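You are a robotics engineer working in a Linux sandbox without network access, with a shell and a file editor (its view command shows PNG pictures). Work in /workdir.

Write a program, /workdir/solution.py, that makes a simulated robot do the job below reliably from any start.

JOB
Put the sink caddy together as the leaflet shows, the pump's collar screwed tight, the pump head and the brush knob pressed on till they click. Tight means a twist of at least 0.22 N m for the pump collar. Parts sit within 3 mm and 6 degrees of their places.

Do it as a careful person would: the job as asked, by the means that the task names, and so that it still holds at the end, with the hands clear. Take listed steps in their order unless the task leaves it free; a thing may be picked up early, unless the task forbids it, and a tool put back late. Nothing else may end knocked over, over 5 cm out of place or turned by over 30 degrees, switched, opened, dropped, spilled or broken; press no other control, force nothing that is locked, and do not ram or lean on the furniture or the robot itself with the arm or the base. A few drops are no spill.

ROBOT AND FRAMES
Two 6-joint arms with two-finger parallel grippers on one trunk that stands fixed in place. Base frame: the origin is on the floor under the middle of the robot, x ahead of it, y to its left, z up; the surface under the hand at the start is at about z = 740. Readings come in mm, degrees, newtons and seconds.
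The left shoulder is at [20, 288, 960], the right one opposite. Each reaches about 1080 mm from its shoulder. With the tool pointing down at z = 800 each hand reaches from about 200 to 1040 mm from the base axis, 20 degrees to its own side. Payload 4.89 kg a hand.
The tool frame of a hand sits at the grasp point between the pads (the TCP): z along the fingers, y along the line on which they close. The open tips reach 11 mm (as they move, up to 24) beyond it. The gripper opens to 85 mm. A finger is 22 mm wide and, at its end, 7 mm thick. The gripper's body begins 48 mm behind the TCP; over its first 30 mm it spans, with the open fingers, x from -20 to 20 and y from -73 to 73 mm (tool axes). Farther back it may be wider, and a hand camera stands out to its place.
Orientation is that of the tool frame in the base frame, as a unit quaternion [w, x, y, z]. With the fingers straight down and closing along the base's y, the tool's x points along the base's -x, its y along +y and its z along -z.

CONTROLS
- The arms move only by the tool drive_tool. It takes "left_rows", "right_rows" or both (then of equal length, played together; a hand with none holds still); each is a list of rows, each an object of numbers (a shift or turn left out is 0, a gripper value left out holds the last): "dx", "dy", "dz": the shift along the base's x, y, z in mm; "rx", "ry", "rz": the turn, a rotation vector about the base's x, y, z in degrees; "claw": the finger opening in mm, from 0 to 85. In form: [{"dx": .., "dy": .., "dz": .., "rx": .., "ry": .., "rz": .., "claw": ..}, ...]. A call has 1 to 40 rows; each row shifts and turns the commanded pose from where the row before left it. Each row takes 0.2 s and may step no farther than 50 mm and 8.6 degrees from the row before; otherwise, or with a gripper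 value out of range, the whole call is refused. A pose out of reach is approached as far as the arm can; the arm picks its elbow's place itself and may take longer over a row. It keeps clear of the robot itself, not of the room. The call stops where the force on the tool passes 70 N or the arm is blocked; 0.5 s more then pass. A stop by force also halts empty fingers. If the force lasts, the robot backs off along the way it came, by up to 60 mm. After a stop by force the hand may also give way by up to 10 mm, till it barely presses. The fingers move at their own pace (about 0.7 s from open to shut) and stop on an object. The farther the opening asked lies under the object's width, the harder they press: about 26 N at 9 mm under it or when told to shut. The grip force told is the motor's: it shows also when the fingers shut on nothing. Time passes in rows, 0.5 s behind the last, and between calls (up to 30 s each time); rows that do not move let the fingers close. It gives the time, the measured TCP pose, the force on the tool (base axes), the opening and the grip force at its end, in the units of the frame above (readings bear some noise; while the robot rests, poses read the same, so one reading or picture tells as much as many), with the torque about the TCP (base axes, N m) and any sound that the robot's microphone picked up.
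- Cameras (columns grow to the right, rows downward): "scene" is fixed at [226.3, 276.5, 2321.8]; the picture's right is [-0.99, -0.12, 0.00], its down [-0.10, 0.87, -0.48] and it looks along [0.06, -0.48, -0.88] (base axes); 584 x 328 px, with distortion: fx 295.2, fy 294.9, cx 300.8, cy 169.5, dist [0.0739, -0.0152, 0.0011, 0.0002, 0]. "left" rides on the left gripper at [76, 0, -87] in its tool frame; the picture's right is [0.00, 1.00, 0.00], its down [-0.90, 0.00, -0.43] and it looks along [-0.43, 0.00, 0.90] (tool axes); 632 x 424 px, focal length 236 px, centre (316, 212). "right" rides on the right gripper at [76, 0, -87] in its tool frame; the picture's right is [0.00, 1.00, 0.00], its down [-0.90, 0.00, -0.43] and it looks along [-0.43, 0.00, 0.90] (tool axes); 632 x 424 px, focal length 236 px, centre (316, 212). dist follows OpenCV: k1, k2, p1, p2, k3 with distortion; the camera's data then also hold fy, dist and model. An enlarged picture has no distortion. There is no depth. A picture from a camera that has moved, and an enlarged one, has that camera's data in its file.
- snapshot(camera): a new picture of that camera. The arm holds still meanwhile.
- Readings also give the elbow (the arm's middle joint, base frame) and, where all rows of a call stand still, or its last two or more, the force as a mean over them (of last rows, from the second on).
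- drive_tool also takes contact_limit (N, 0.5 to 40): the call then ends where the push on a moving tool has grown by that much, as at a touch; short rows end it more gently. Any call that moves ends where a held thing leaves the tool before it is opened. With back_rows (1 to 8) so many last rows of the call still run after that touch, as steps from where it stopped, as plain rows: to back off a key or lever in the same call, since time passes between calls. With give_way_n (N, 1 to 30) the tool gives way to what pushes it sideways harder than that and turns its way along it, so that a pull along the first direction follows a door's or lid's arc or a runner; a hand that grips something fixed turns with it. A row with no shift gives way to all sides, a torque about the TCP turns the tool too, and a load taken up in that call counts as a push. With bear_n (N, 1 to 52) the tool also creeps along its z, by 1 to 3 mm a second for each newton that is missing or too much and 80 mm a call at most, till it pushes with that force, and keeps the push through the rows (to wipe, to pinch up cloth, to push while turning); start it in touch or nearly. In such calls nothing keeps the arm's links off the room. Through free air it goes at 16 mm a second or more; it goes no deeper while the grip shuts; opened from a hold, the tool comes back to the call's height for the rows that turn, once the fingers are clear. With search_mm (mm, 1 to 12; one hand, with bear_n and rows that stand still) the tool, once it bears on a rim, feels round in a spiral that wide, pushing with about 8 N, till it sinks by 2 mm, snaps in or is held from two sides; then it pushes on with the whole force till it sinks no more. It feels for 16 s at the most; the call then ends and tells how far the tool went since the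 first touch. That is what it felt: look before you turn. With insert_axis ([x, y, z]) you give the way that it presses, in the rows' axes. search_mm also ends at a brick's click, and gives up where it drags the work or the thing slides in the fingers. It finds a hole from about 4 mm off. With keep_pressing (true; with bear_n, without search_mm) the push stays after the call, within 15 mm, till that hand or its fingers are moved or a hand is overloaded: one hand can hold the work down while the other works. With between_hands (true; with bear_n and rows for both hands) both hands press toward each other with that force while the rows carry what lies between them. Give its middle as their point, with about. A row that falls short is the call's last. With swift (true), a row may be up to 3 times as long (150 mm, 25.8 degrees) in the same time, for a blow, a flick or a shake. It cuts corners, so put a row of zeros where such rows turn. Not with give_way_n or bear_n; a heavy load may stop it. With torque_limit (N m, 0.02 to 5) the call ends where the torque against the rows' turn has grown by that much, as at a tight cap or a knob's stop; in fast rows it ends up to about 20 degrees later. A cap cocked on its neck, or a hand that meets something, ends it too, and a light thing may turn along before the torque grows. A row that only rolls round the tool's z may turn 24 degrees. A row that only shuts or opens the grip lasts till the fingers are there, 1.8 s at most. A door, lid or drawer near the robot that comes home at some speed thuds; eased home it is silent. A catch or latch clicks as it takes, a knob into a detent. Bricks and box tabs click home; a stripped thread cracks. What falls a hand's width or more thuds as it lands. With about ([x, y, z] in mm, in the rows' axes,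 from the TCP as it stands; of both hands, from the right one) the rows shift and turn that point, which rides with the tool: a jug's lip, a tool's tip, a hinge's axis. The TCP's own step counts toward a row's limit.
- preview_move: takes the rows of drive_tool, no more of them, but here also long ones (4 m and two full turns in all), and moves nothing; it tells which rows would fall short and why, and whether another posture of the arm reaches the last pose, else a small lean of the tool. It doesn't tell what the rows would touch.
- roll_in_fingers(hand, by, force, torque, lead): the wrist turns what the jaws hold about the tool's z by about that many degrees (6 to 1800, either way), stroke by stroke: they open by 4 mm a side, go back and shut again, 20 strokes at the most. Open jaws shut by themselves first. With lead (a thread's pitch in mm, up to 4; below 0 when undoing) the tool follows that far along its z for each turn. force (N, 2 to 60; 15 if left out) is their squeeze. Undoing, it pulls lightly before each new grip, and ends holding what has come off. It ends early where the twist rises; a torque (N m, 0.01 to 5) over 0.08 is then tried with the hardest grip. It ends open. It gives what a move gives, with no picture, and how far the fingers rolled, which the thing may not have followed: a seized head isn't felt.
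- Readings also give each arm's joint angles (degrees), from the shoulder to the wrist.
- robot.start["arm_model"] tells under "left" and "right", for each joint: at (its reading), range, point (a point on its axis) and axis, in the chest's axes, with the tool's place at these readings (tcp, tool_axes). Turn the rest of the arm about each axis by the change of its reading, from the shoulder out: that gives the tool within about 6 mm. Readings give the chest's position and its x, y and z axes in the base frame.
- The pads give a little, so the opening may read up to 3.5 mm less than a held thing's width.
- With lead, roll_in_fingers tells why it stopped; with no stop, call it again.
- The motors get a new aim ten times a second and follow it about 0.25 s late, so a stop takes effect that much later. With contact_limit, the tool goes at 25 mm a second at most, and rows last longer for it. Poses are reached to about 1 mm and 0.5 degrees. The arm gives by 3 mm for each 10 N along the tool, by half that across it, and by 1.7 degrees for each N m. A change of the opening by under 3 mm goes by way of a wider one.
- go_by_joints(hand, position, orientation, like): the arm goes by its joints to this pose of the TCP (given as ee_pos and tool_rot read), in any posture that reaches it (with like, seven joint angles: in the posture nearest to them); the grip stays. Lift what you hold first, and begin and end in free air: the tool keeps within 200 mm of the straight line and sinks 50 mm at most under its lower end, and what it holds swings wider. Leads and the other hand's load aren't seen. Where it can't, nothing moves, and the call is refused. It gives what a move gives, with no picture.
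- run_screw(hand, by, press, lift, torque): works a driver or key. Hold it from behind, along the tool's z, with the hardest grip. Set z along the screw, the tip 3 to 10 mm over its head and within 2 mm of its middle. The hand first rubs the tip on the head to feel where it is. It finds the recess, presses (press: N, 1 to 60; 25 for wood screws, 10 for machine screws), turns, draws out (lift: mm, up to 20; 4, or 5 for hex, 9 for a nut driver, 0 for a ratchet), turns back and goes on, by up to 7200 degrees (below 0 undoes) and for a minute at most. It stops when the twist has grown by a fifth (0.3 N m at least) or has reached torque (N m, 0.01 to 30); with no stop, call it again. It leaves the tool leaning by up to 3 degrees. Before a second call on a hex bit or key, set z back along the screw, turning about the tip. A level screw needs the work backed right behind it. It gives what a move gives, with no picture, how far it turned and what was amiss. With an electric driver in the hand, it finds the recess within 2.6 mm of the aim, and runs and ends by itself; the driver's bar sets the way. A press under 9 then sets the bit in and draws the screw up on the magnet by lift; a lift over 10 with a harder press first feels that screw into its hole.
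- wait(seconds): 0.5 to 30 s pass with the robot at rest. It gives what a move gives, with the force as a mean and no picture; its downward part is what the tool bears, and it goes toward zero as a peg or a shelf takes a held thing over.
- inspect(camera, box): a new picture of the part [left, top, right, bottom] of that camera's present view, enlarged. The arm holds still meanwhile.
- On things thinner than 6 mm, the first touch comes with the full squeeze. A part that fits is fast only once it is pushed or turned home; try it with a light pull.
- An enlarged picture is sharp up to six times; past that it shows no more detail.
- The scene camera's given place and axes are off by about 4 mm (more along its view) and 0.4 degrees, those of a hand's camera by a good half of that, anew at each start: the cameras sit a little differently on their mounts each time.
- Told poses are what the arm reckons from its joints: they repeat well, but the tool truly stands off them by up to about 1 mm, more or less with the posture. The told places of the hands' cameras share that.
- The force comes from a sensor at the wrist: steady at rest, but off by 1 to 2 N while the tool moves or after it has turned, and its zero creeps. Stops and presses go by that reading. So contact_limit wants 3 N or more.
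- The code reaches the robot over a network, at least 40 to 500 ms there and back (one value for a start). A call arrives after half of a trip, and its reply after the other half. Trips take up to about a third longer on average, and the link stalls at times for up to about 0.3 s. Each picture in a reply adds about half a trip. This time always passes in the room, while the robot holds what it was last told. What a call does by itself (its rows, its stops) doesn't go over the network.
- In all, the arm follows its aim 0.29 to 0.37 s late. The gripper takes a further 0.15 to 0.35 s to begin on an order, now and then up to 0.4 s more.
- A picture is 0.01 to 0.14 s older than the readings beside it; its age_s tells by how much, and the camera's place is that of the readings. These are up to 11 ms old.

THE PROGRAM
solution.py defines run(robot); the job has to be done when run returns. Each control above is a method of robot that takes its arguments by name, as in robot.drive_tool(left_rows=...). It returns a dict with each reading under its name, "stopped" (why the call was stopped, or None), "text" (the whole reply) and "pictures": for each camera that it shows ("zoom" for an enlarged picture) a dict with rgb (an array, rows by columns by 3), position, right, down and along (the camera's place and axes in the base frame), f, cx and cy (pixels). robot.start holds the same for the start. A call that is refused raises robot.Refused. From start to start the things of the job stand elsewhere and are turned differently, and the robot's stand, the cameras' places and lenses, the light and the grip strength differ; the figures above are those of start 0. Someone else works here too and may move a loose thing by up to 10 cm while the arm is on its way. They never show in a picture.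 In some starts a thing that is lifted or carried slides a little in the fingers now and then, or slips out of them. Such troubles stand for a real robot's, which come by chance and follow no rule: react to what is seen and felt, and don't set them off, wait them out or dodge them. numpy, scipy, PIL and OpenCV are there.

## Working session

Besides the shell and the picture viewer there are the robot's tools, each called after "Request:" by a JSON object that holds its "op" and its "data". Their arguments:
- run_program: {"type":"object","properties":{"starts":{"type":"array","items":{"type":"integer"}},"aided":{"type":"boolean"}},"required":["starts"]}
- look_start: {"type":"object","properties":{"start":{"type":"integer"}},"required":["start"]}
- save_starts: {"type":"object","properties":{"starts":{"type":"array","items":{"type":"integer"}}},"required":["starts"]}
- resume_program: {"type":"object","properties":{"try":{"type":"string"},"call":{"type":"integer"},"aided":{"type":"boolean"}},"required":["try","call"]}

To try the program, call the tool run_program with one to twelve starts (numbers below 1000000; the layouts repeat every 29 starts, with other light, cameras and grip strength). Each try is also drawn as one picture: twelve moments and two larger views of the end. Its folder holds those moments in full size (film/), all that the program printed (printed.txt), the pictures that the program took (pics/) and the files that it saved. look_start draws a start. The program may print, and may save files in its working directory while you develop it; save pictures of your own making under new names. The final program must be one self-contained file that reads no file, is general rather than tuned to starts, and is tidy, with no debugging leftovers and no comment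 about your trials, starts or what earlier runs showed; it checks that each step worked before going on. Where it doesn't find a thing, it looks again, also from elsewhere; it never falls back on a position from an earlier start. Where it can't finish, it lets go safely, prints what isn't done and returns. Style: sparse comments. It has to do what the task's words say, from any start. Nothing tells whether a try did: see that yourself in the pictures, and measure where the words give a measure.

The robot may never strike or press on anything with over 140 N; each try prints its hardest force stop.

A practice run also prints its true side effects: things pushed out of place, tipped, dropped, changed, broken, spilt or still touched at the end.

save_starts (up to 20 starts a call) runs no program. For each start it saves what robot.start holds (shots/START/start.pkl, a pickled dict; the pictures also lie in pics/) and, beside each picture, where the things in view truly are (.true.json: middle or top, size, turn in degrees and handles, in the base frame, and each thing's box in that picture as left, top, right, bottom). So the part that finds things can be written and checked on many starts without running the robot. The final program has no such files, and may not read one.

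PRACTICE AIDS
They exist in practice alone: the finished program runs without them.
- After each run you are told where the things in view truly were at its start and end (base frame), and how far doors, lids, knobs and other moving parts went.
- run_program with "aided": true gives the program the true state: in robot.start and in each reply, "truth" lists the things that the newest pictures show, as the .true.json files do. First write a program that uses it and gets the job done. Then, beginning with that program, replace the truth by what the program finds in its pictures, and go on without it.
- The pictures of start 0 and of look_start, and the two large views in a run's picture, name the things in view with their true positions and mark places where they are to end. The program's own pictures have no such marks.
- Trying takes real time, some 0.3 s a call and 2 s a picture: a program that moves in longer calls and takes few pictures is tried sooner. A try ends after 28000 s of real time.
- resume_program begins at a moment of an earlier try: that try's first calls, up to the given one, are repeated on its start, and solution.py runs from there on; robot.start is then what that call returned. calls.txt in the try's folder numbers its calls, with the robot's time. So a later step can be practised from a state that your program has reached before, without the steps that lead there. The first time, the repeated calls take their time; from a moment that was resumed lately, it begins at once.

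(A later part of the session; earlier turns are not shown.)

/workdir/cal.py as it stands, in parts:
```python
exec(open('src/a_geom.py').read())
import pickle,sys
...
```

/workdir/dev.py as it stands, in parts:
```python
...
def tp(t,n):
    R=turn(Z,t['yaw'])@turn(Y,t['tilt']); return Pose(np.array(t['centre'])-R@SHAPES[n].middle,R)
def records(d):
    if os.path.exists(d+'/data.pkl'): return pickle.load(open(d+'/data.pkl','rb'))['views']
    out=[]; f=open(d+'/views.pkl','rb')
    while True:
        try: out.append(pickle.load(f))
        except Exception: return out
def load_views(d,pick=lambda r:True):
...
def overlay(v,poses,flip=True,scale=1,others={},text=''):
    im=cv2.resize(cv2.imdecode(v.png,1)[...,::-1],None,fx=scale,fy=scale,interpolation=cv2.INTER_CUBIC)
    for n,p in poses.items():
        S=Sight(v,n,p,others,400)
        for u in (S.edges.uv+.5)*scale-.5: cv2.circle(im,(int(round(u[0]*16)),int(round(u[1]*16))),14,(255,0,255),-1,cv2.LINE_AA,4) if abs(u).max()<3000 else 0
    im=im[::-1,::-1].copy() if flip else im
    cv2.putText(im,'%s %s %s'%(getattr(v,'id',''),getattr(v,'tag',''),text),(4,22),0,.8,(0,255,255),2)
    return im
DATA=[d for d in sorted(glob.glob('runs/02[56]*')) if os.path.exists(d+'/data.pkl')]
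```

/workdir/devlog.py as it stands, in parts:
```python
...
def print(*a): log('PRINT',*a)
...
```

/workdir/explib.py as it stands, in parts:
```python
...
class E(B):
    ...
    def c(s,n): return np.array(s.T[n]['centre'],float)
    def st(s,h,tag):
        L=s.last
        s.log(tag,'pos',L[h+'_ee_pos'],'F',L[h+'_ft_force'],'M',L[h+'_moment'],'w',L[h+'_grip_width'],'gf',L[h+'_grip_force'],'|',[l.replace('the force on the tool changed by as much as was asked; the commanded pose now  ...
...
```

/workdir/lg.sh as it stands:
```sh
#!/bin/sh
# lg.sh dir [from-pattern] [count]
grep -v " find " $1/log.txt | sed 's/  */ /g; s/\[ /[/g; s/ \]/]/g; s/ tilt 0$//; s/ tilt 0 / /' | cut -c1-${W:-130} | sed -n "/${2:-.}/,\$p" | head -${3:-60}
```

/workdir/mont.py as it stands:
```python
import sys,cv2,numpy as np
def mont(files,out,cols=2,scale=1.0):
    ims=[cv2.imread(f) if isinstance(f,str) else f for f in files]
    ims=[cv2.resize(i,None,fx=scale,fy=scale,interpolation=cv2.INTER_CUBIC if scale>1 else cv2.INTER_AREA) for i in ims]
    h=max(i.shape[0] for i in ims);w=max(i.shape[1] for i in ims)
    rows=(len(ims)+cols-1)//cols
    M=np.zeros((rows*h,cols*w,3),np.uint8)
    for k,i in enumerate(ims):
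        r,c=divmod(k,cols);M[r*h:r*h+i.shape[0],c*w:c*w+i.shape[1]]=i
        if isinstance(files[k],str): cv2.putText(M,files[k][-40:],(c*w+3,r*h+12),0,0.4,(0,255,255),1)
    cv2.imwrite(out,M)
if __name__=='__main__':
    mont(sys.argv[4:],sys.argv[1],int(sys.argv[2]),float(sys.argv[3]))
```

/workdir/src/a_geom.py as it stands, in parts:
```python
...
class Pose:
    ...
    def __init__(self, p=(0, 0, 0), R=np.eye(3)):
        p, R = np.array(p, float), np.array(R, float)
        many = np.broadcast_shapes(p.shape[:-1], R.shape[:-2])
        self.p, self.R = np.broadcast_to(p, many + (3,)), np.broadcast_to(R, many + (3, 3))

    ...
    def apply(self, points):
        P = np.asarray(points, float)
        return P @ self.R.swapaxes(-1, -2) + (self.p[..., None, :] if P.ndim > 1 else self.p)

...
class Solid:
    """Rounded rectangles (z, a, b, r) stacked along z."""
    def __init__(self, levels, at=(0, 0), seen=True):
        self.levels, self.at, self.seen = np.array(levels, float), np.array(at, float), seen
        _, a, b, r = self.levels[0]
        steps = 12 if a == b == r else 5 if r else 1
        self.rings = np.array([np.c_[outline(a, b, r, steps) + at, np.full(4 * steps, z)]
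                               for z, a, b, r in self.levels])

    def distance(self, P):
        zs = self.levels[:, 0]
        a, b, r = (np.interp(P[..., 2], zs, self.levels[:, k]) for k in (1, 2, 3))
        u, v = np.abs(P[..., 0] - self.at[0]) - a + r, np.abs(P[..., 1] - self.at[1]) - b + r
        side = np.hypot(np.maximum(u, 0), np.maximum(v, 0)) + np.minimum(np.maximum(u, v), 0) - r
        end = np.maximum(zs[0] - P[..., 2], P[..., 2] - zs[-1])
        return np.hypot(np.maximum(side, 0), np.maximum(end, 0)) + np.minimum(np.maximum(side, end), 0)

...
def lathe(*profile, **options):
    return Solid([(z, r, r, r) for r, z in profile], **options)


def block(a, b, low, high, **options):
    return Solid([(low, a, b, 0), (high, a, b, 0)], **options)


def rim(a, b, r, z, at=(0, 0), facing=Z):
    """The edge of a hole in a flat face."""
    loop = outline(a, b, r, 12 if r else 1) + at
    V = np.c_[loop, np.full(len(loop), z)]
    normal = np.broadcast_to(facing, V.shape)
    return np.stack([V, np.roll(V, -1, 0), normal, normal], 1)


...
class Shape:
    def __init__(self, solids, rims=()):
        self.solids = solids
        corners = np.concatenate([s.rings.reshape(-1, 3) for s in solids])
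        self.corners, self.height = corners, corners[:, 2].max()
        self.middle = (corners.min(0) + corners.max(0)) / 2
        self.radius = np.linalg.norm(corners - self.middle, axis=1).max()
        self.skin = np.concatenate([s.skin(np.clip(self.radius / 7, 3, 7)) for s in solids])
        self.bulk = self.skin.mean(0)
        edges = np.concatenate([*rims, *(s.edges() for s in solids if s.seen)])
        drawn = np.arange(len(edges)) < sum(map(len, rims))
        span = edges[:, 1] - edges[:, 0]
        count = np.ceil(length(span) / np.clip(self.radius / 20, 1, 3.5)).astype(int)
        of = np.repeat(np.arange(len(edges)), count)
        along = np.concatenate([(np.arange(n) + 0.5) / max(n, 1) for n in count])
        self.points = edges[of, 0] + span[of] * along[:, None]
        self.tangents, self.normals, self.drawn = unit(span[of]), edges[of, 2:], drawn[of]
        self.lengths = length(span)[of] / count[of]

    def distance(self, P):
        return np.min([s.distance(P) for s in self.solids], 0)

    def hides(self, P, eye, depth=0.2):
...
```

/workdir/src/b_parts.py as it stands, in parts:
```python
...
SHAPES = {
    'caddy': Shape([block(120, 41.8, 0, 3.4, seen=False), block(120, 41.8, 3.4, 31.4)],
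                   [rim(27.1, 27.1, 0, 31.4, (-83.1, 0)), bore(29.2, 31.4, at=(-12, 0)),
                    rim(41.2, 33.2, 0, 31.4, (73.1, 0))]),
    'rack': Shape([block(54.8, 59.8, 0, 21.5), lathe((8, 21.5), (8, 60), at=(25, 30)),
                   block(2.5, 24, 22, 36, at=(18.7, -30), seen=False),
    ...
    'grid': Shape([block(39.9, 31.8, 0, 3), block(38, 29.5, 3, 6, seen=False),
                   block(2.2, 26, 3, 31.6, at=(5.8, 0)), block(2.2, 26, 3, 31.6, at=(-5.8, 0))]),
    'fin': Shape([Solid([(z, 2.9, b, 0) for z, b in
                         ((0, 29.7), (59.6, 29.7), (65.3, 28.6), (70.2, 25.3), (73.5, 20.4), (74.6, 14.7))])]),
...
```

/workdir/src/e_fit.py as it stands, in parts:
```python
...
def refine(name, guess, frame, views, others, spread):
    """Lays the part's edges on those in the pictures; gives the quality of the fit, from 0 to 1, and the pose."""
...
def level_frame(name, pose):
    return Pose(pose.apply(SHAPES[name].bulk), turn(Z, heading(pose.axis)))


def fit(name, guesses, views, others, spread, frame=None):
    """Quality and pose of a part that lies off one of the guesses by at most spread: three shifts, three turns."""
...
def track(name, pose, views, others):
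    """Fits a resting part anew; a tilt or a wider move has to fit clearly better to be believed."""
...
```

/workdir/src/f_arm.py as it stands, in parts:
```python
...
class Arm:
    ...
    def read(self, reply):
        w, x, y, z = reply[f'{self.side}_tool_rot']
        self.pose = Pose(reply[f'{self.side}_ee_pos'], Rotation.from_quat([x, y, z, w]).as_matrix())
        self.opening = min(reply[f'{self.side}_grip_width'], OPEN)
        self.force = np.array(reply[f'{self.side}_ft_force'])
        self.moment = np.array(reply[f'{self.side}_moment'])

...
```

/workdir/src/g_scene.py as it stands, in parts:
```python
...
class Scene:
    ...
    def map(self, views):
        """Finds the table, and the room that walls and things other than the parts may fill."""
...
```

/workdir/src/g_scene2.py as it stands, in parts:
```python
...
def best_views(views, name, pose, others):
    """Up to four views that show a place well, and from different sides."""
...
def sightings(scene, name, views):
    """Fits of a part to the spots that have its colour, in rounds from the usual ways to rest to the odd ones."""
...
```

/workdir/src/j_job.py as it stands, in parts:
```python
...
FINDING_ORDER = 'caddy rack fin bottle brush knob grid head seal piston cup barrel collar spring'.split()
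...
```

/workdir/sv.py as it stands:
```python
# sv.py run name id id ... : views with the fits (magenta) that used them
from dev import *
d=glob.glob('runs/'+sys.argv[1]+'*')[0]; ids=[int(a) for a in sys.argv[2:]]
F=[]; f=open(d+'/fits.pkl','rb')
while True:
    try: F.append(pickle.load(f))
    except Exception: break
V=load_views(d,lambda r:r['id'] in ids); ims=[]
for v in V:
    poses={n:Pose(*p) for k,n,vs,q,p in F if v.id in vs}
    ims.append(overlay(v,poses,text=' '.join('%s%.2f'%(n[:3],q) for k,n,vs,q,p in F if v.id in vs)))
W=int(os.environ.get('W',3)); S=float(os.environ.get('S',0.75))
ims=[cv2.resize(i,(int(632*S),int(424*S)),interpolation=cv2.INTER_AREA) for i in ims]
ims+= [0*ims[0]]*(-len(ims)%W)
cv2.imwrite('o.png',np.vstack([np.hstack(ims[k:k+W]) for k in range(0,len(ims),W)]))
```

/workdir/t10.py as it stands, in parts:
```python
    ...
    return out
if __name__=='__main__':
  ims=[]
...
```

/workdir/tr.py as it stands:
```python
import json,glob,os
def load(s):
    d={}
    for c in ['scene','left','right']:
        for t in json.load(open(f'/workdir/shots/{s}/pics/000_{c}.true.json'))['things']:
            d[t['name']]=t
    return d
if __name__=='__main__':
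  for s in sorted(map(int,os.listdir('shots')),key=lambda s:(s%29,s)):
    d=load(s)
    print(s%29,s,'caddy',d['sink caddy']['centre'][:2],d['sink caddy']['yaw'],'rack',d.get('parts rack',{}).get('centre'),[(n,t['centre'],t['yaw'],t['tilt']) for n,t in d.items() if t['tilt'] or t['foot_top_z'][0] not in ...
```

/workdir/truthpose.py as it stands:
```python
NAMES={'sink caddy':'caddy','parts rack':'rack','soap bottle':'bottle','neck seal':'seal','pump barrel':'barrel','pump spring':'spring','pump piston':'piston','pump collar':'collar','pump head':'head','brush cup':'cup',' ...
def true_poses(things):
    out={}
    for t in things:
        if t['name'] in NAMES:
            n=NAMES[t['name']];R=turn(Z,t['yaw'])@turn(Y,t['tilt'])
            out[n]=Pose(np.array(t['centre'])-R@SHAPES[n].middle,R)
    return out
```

View /workdir/o1.png

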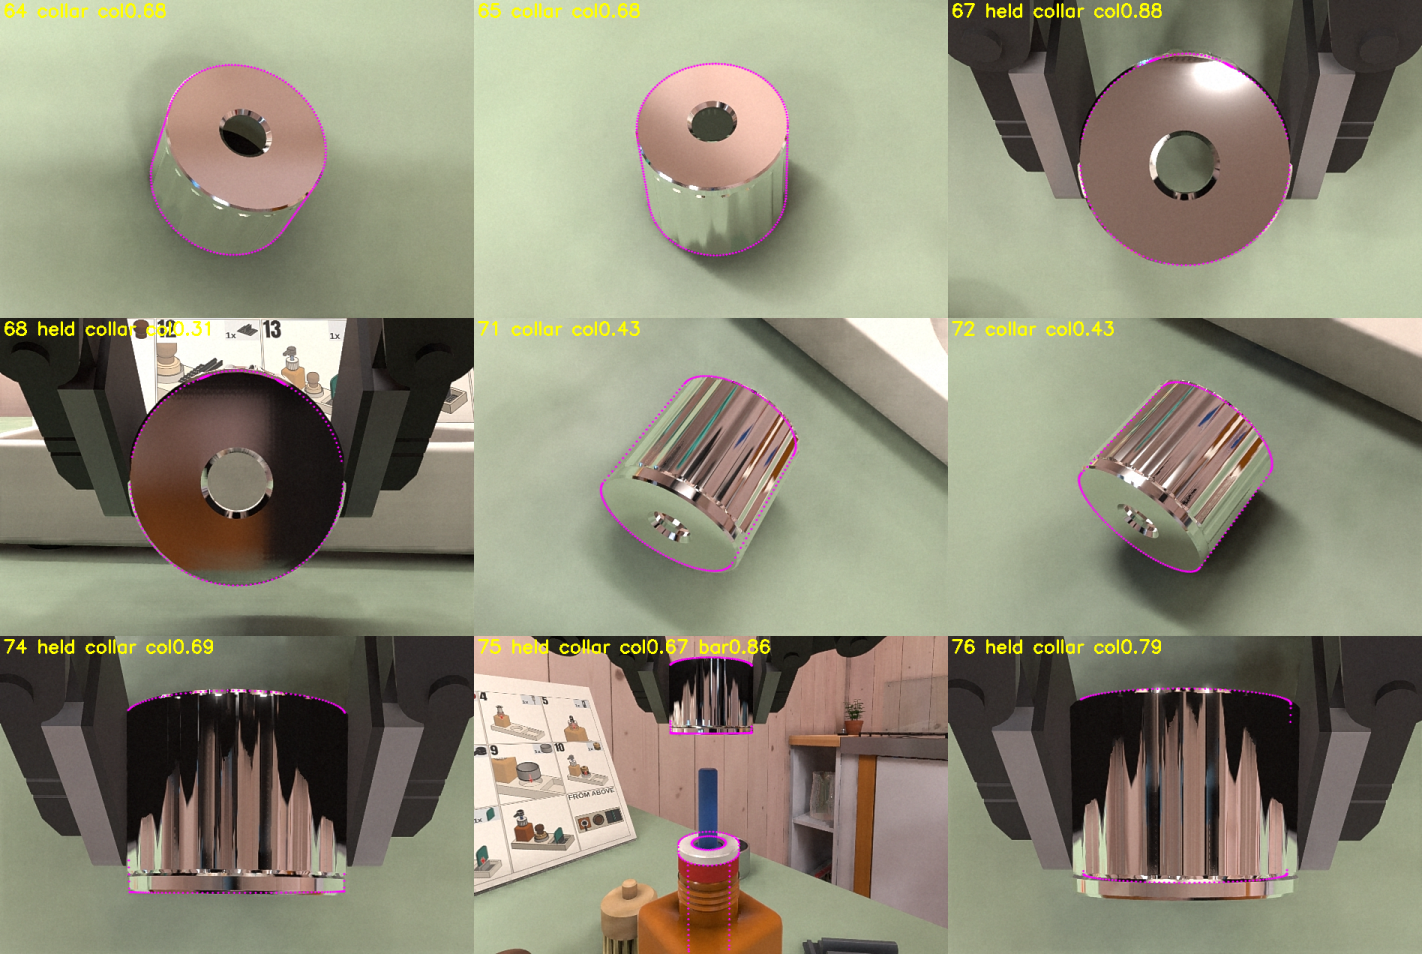

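View /workdir/o2.png

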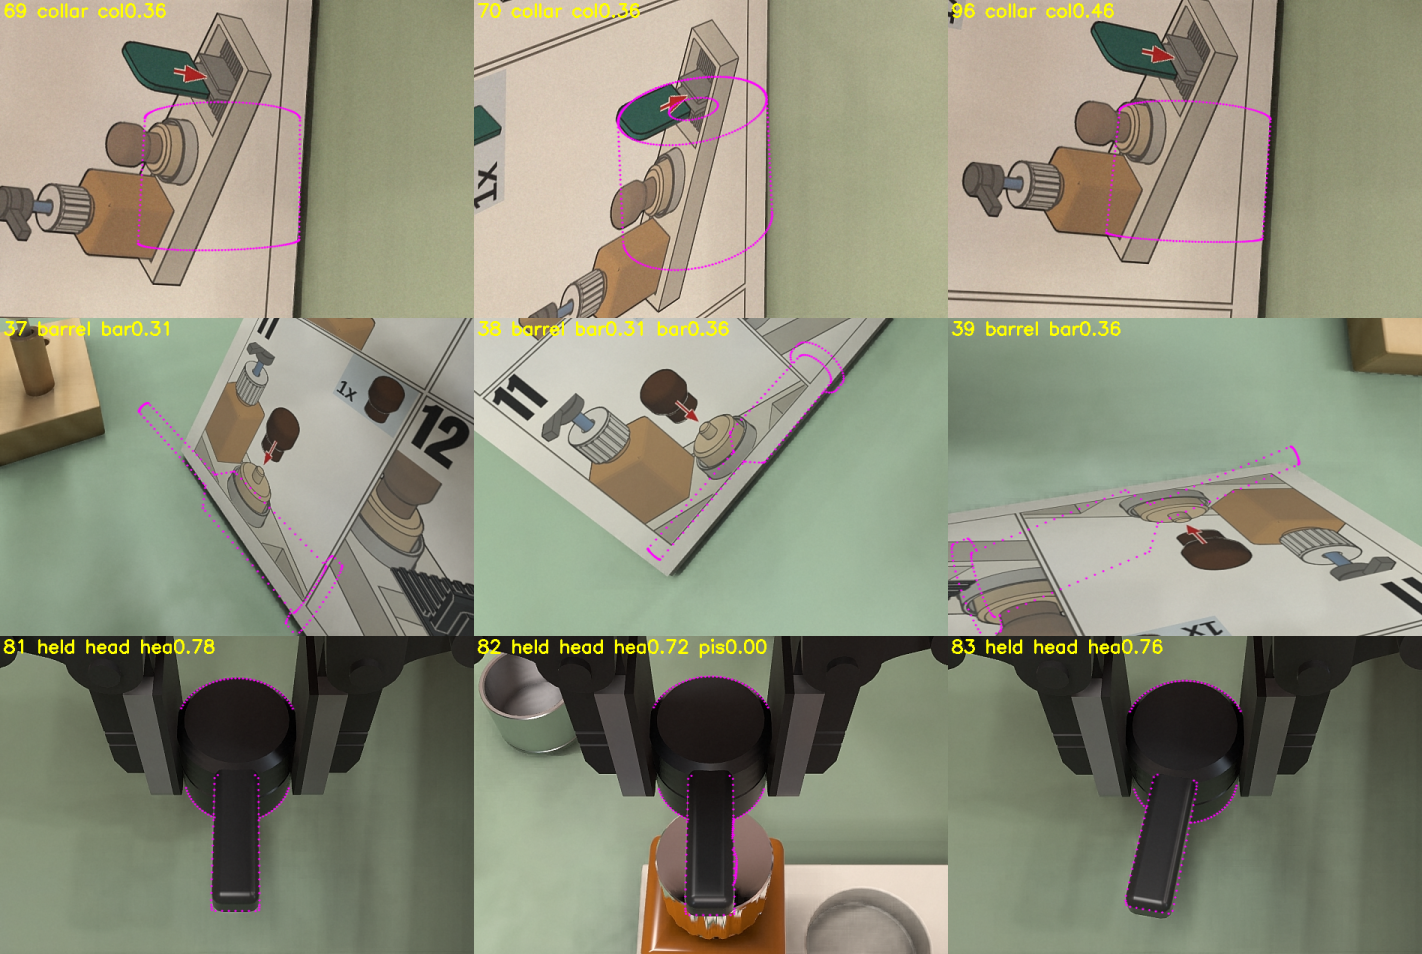

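```bash
cd /workdir && export OMP_NUM_THREADS=1; cat > t17.py <<'E'
# t17.py run:name[:k] : k-th survey; evidence map, best fit and the true place
from dev import *
def surveys(d):
    R=records(d); out=[]
    for i,r in enumerate(R):
        if r['tag']=='survey' and i>1:
            if not out or out[-1][-1]!=i-1 or R[i]['call']-R[i-1]['call']>6: out.append([])
            out[-1].append(i)
    return R,out
if __name__=='__main__':
  ims=[]
  for a in sys.argv[1:]:
    s,n,*k=a.split(':'); d=glob.glob('runs/'+s.replace('_','_start'))[0]; R,S=surveys(d); ids=S[int(k[0]) if k else 0][:24]
    V=load_views(d,lambda r:r['id'] in ids); T=R[ids[-1]]['truth']; P={k:tp(t,k) for k,t in T.items()}
    sc=Scene(); sc.map(V)
    for k in FINDING_ORDER:
        if k==n: break
        sc.poses[k]=P[k]
        if k=='bottle': sc.map(V)
    g=sightings(sc,n,V); F=next(g); L=g.gi_frame.f_locals; val=L['value']; ax=L['axes']
    im=cv2.applyColorMap(np.uint8(np.clip(val*400,0,255)),cv2.COLORMAP_VIRIDIS); k=min(632/im.shape[1],424/im.shape[0]); im=cv2.resize(im,None,fx=k,fy=k)
    at=lambda c:(int((c[1]-ax[1][0])/4*k),int((c[0]-ax[0][0])/4*k))
    cv2.circle(im,at(P[n].apply(SHAPES[n].middle)),14,(0,0,255),1)
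    for q,p in F: cv2.putText(im,'%d'%(q*100),at(p.apply(SHAPES[n].middle)),0,.5,(255,255,255))
    B=best_views(V,n,P[n],sc.poses); q,p=fit(n,[P[n]],B,sc.poses,(3,3,1,0,0,1)); print(a,len(B),q)
    ims+=([im]+[overlay(v,{n:p},text='true %.2f'%q) for v in B]+[0*im]*2)[:3]
  mont(ims,'o.png',3,.7)
E
python t17.py 027_118:collar 027_122:barrel; cp o.png o1.png; ./lg.sh runs/027_start121 "== grid" 16;./lg.sh runs/027_start121 "== spring" 10
```

```text
027_118:collar 4 0.5449362641219248
027_122:barrel 0 0
530/1073 == grid
534/1079 track caddy v103,104 q0.85 [827.9 -123. -0.] t0 y-26 err [-0.1 1. -0.3]
538/1088 track grid v105,106 q0.76 [634.3 -311.5 0.7] t0 y110 err [0.3 0.5 0.5] dyaw 0
538/1088 pick grid right w52 open74 cost 0.4
541/1093 seen grid v107 q0.69 [0.4 -0.3 -0.]
554/1114 held grid v108 q0.50 d [-0.8 1.2 15.3] r [-2.2 6.9 -0.7] err [2.4 -1.3 -7.9] dyaw 1
556/1120 held grid v109 q0.64 d [0.2 -1.1 -8.6] r [1. -9.5 0.4] err [-0.8 0.5 0.9] tilt 7 dyaw 0
556/1120 seen caddy v109 q0.76 [0.1 -0.1 0.]
561/1130 feel 4 False left [0.1 -0.2 -0.4] F [-0.1 0.4 0.2] foot 16.6
569/1142 track grid v110,111 q0.39 [892.4 -153.9 10.9] t0 y-23 err [-1.6 2.1 -0.3] dyaw 3
569/1142 check grid OK [-1.3 0.8 -0.4]
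569/1142 == fin
573/1152 track fin v112,113 q0.85 [744.2 100.7 22.2] t0 y-125 err [-0.8 0.7 0.5] dyaw -0
573/1152 pick fin right w6 open28 cost 0.1
576/1157 seen fin v114 q0.80 [0.4 -0.1 0.]
589/1177 held fin v115 q0.77 d [0.1 0. 0.] r [-0. 0. 0.] err [-0.3 1.3 -0.1] dyaw 0
153/296 == spring
157/308 track spring v48,49 q0.73 [704.1 216.1 1.2] t0 y0 err [-0.9 0.1 1.]
157/308 pick spring left w11 open33 cost 0.0
160/315 seen spring v50 q0.72 [-0.1 -0.1 0.]
169/330 held spring v51 q0.51 d [-0.6 0.1 0.] r [-0. -0.8 -0.] err [-0.4 0.3 1.2]
171/338 held spring v52 q0.54 d [-0. -0. 0.] r [0. -0. 0.] err [-0.1 0.6 1.] tilt 1
171/338 seen barrel v52 q0.79 [0.3 0.1 0.]
174/344 feel 4 False left [-0.2 -0.2 -0.2] F [-0.3 0.4 0.3] foot 120.7
182/357 track barrel v53,54 q0.72 [752.8 -88.5 27.6] t0 y-30 err [-0.2 0.5 0.6]
182/357 check spring OK [0. 0. 0.]
```

View /workdir/o1.png

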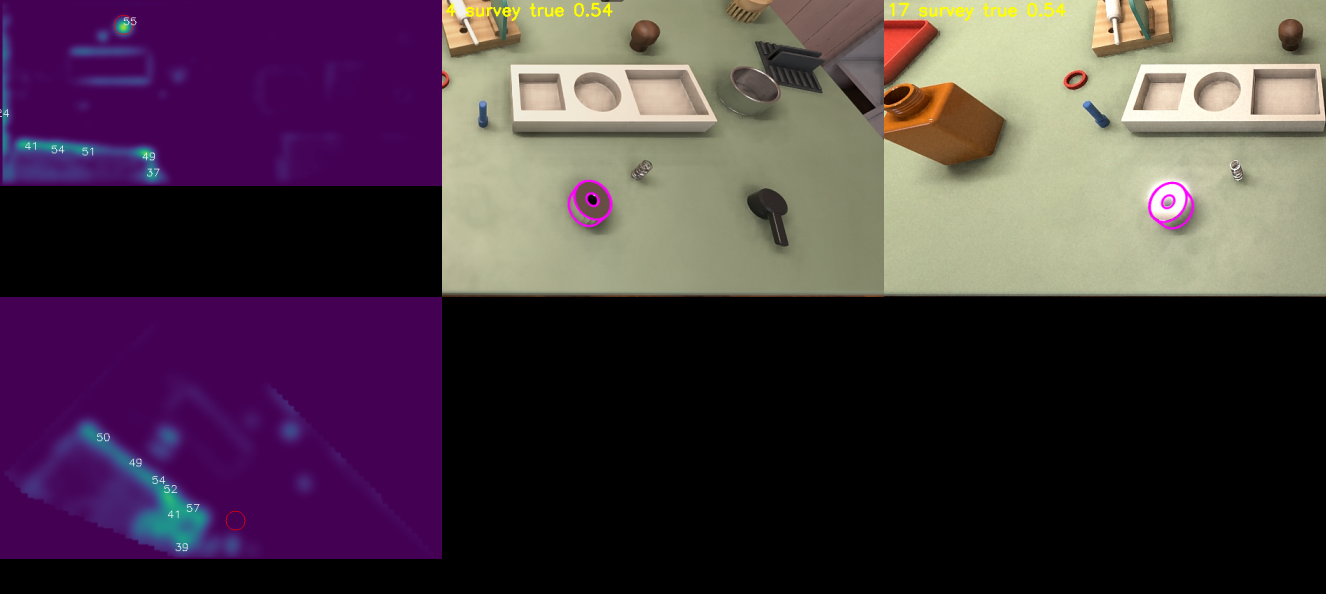

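```bash
cd /workdir && export OMP_NUM_THREADS=1; python sv.py 027_start121 53 54 105 108 109 110 111 116 46
```

```text
(no output)
```

View /workdir/o.png

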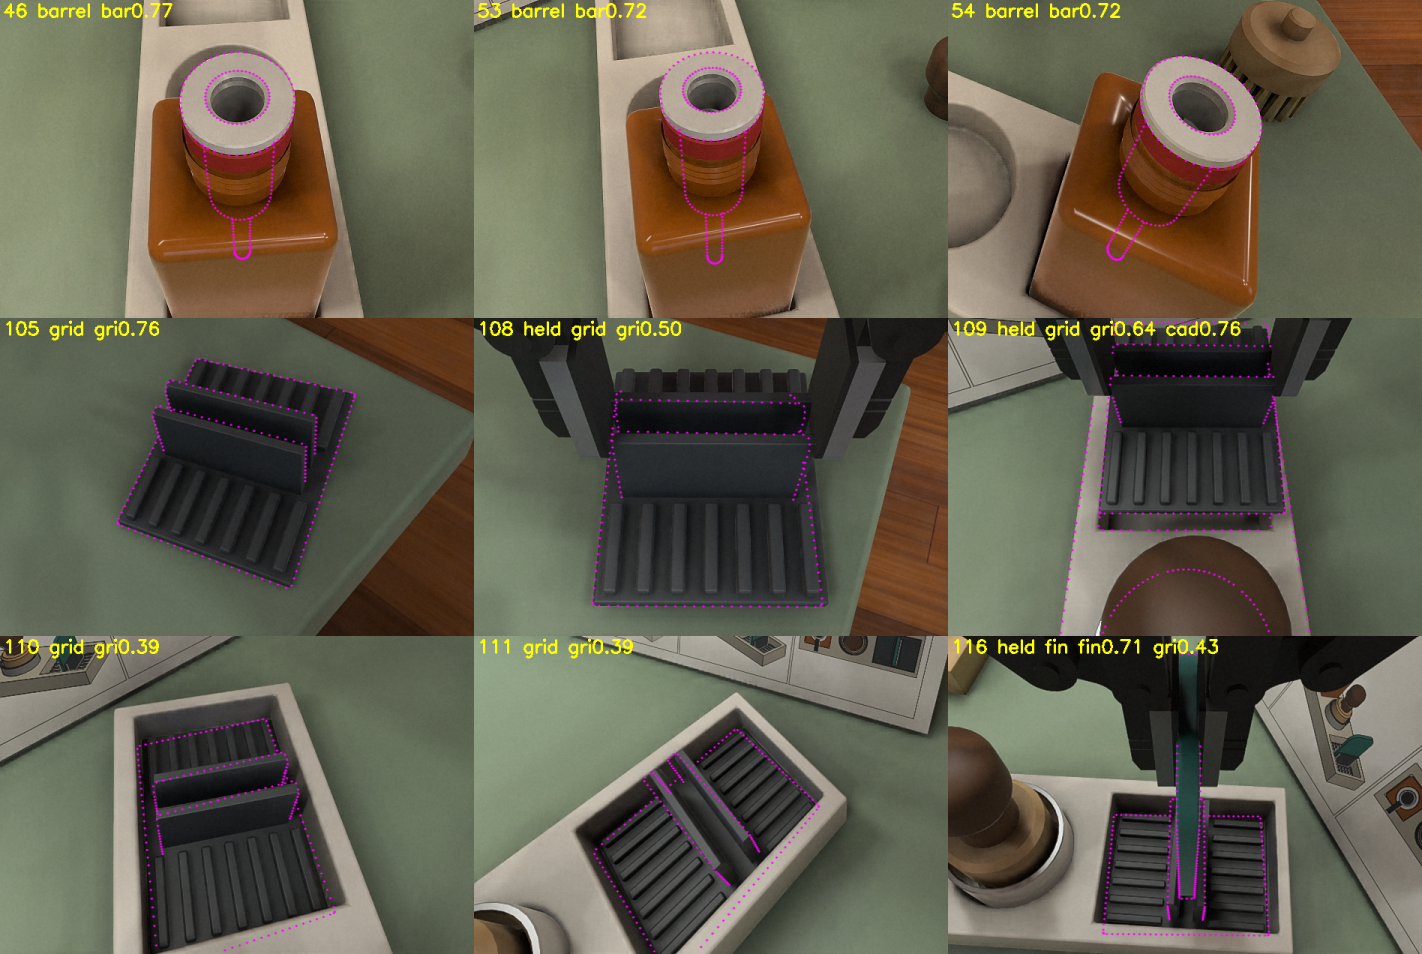

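```bash
cd /workdir && export OMP_NUM_THREADS=1; cp -r src src_v1; python - <<'E'
import re
def sub(f,a,b):
    s=open(f).read(); assert s.count(a)==1,(f,a,s.count(a)); open(f,'w').write(s.replace(a,b))
sub('src/a_geom.py','''    def __init__(self, solids, rims=()):
        self.solids = solids
''','''    def __init__(self, solids, rims=(), hollows=()):
        self.solids, self.hollows = solids, hollows
''')
sub('src/a_geom.py','''        return np.min([s.distance(P) for s in self.solids], 0)
''','''        outer = np.min([solid.distance(P) for solid in self.solids], 0)
        return np.max([outer] + [-hollow.distance(P) for hollow in self.hollows], 0)
''')
sub('src/b_parts.py','''                    rim(41.2, 33.2, 0, 31.4, (73.1, 0))]),
''','''                    rim(41.2, 33.2, 0, 31.4, (73.1, 0))],
                   [block(27.1, 27.1, 11, 200, at=(-83.1, 0)), lathe((29.2, 11), (29.2, 200), at=(-12, 0)),
                    block(41.2, 33.2, 11, 200, at=(73.1, 0))]),
''')
sub('src/b_parts.py','''block(2.2, 26, 3, 31.6, at=(-5.8, 0))]),
''','''block(2.2, 26, 3, 31.6, at=(-5.8, 0))],
                  [rim(2, 25.8, 0, 31.6, (x, 0)) for x in (-5.8, 5.8)]
                  + [rim(13.5, 1.6, 0, 6, (x, y)) for x in (-24, 24) for y in (-27, 0, 27)]),
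''')
E
cat > sub.py <<'E'
def sub(f,a,b):
    f='/workdir/src/'+f if '/' not in f else f
    s=open(f).read(); assert s.count(a)==1,(f,a,s.count(a)); open(f,'w').write(s.replace(a,b))
E
cat > t18.py <<'E'
from dev import *
d='runs/027_start121'; V={v.id:v for v in load_views(d,lambda r:r['id'] in (105,106,110,111))}; ims=[]
for ids in ((105,106),(110,111)):
    vs=[V[i] for i in ids]; T=vs[-1].truth; others={'caddy':tp(T['caddy'],'caddy')}
    q,p=track('grid',tp(T['grid'],'grid'),vs,others); print(q,p.p-tp(T['grid'],'grid').p,p.yaw-T['grid']['yaw'])
    for v in vs:
        v.png=cv2.imencode('.png',np.uint8(np.clip((cv2.imdecode(v.png,1)-15.)*3,0,255)))[1]
        im=overlay(v,{'grid':p},others=others,scale=2); ims.append(im[100:750,250:1000])
mont(ims,'o.png',2,1)
E
python t18.py
```

```text
0.6683316170042602 [0.22 0.49 0.69] 0.27618061383196846
0.5918471333218992 [-0.55  1.39  0.57] -0.2835729232240851
```

View /workdir/o.png

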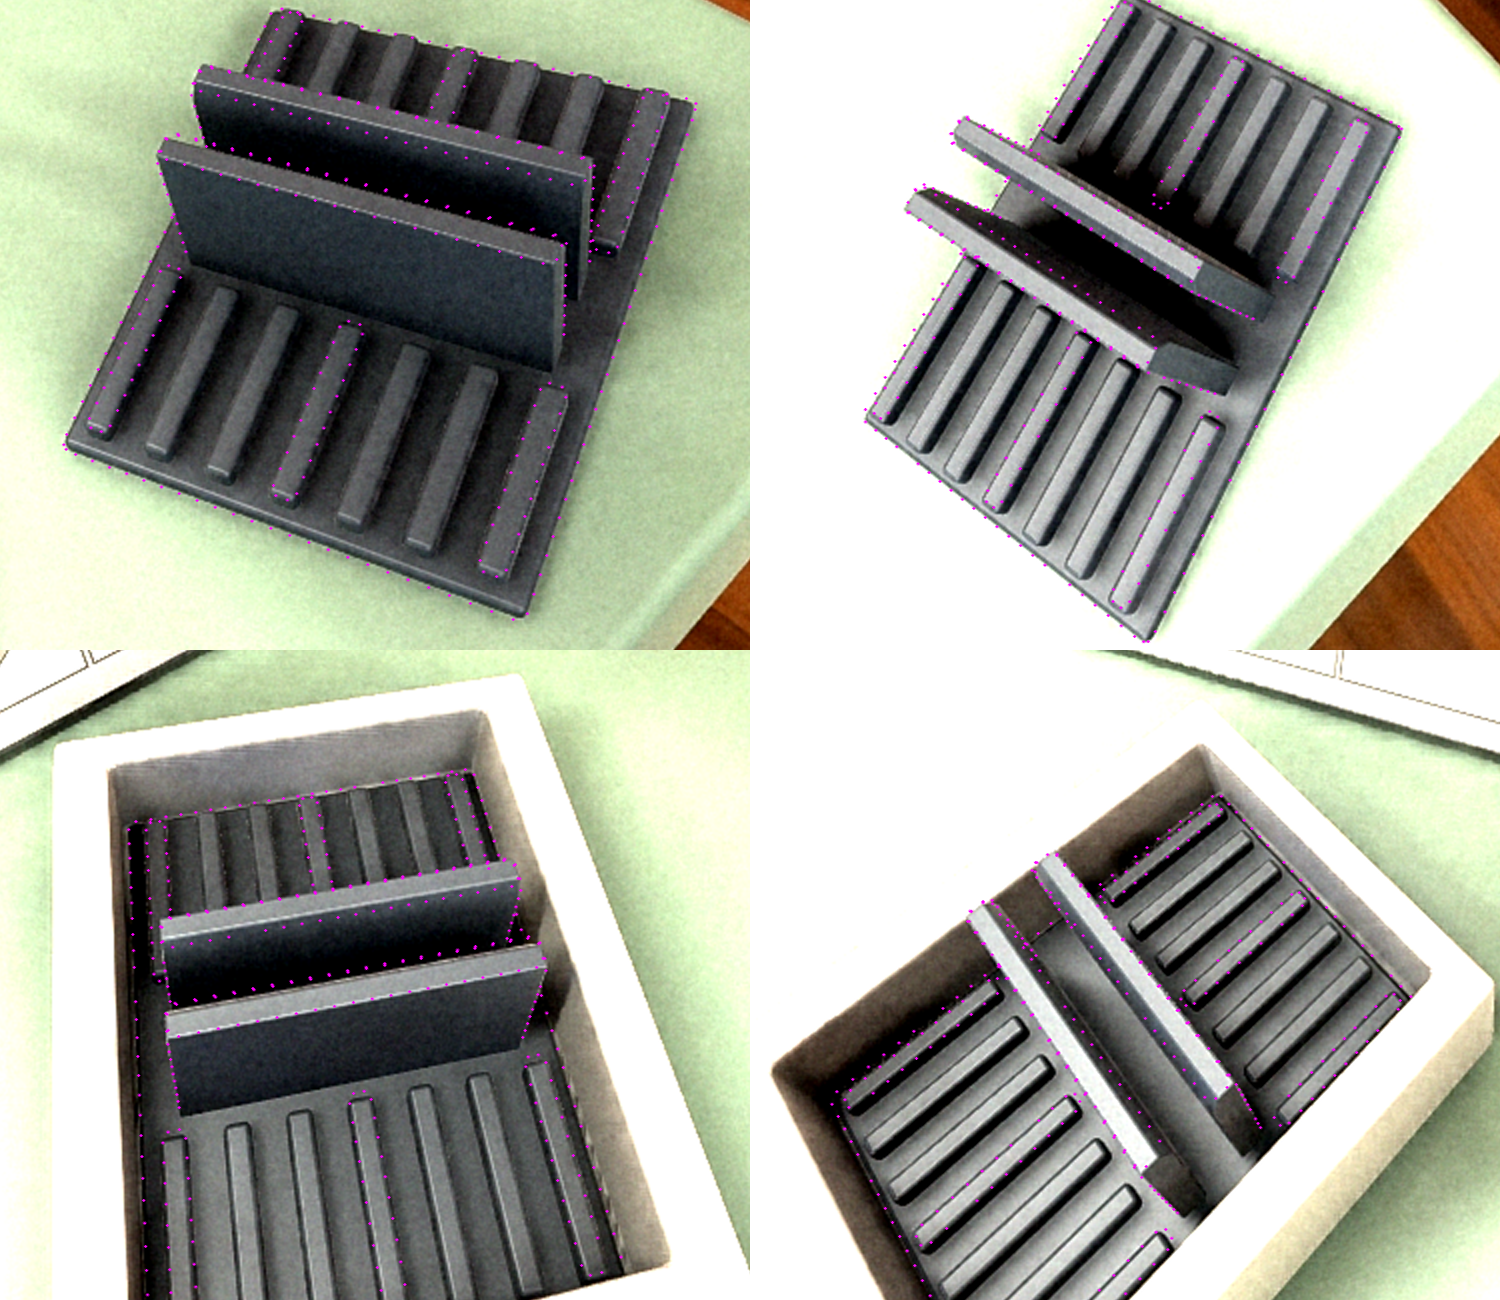

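```bash
cd /workdir && export OMP_NUM_THREADS=1; cat > t19.py <<'E'
from dev import *
sets=[]
for d in DATA[:6]:
    V=load_views(d,lambda r:r['tag']=='grid')[:2]
    if len(V)==2: sets.append((V,{}))
d='runs/027_start121'; V={v.id:v for v in load_views(d,lambda r:r['id'] in (105,106,110,111))}
for ids in ((105,106),(110,111)): sets.append(([V[i] for i in ids],{'caddy':tp(V[110].truth['caddy'],'caddy')}))
def make(c,top,low,sh,h,L,rx,ra,rb,rz,pitch):
    return Shape([block(39.9,31.8,0,3),block(38,29,3,rz,seen=False)]+[Solid([(3,low,L,0),(sh,low,L,0),(h,top,L,0)],at=(x,0)) for x in (-c,c)],
      [rim(top,L,0,h,(x,0)) for x in (-c,c)]+[rim(ra,rb,0,rz,(x,y*pitch)) for x in (-rx,rx) for y in (-1,0,1)])
x=np.array([5.6,1.4,2.2,24,31.6,26,24,13.3,1.5,6,27]); st=np.array([.3,.2,.3,4,.4,.3,.3,.3,.2,.4,.3])
SHAPES['grid']=make(*x); P=[track('grid',tp(V[-1].truth['grid'],'grid'),V,o)[1] for V,o in sets]
def f(x):
    SHAPES['grid']=make(*x); return np.mean([refine('grid',p,level_frame('grid',p),V,o,(2,2,1,0,0,1))[0] for p,(V,o) in zip(P,sets)])
b=f(x); print(len(sets),b)
for it in range(3):
    for k in range(len(x)):
        for s in (1,-1):
            y=x.copy(); y[k]+=s*st[k]; v=f(y)
            if v>b+.001: b,x=v,y; break
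    print(b,x); st*=.8
E
time python t19.py
```

```text
8 0.5681909501318962
0.640505744065527 [ 5.9  1.6  2.2 28.  32.  26.  24.3 13.3  1.5  6.4 27. ]
0.6942002820843117 [ 6.14  1.6   1.96 31.2  32.   26.   24.54 13.3   1.5   6.4  27.  ]
0.7188748479358502 [ 6.33  1.6   1.77 28.64 32.   26.   24.54 13.3   1.5   6.4  27.  ]
real	0m23.830s
user	0m23.575s
sys	0m0.234s
```

```bash
cd /workdir && export OMP_NUM_THREADS=1; sed -i 's/^x=np.array(\[5.6,1.4,2.2,24,31.6,26,24,13.3,1.5,6,27\]); st=np.array(\[.3,.2,.3,4,.4,.3,.3,.3,.2,.4,.3\])/x=np.array([6.4,1.6,1.7,28,32,26,24.5,13.3,1.5,6.4,27]); st=np.array([.15,.1,.15,3,.2,.2,.2,.2,.1,.2,.2])/' t19.py; python t19.py
```

```text
8 0.7177173761749797
0.7207398320205665 [ 6.4   1.6   1.55 28.   32.   26.   24.5  13.1   1.5   6.4  27.  ]
0.7217914280272134 [ 6.4   1.6   1.55 30.4  32.   26.   24.5  13.1   1.5   6.4  27.  ]
0.7432722222806594 [ 6.4   1.6   1.55 32.32 32.13 25.87 24.5  13.1   1.5   6.4  27.  ]
```

```bash
cd /workdir && export OMP_NUM_THREADS=1; ./lg.sh runs/027_start121 "held fin v116" 40 | cut -c1-100 | tail -24; grep -h "grip" runs/027_start121/log.txt; W=2 S=1 python sv.py 027_start121 112 115 117 118
```

```text
591/1184 held fin v116 q0.71 d [0.1 -0.1 -0.] r [-0. 0. -0.] err [0.5 -0.1 -0.5] dyaw 0
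591/1184 seen grid v116 q0.43 [0.2 -0.2 -0.]
594/1189 feel 4 True left [-0.1 0.2 30.7] F [-0.4 0.1 0.9] foot 43.1
598/1194 feel 4 True left [0.5 0.4 30.5] F [0. 0.1 1.] foot 42.9
601/1199 feel 4 True left [0.1 -0.1 30.5] F [0.2 -0.6 0.6] foot 42.9
607/1207 feel 4 True left [-0.4 -0.2 30.6] F [-0.3 -0.2 1.] foot 43.0
613/1216 feel 4 True left [0.4 -0.3 30.5] F [0. 0.3 0.7] foot 42.9
622/1228 feel 4 True left [0.3 0.1 30.6] F [0.1 -0.2 1.] foot 43.0
628/1236 feel 4 True left [0.3 0.3 30.5] F [0.4 -0.1 0.5] foot 42.9
635/1246 feel 4 True left [0.6 0.2 30.5] F [-0.3 -0.3 0.5] foot 42.9
642/1256 feel 4 True left [-0. 0. 30.7] F [-0.1 -0.1 1.3] foot 43.1
651/1268 feel 4 True left [-0.4 0.4 30.6] F [0. -0.3 1.2] foot 43.0
660/1281 feel 4 True left [0.5 -0.7 30.6] F [0.3 -0.1 0.8] foot 43.0
669/1293 feel 4 True left [0.3 -0.6 30.6] F [0.4 0.1 0.4] foot 43.0
674/1300 feel 4 True left [0.1 0.1 31.] F [0.1 0.1 0.9] foot 43.4
681/1310 feel 4 True left [0.4 0.1 30.8] F [0.3 0.5 0.9] foot 43.2
684/1314 feel 4 True left [0. -0.4 30.6] F [0.2 0. 0.6] foot 43.0
690/1323 feel 4 True left [0.1 -0.1 30.7] F [0.2 -0.1 0.7] foot 43.1
696/1335 feel 4 True left [-0.3 0.1 1.4] F [0.5 -0.1 0.4] foot 13.8
704/1348 track fin v117,118 q0.86 [893.8 -155. 14.5] t0 y156 err [-0.2 1. 0.8] dyaw -1
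704/1348 check fin OK [0.6 -0.6 0.6]
706/1360 PRINT done
706/1360 END real 1807 cpu 63 MB 302 views 119
```

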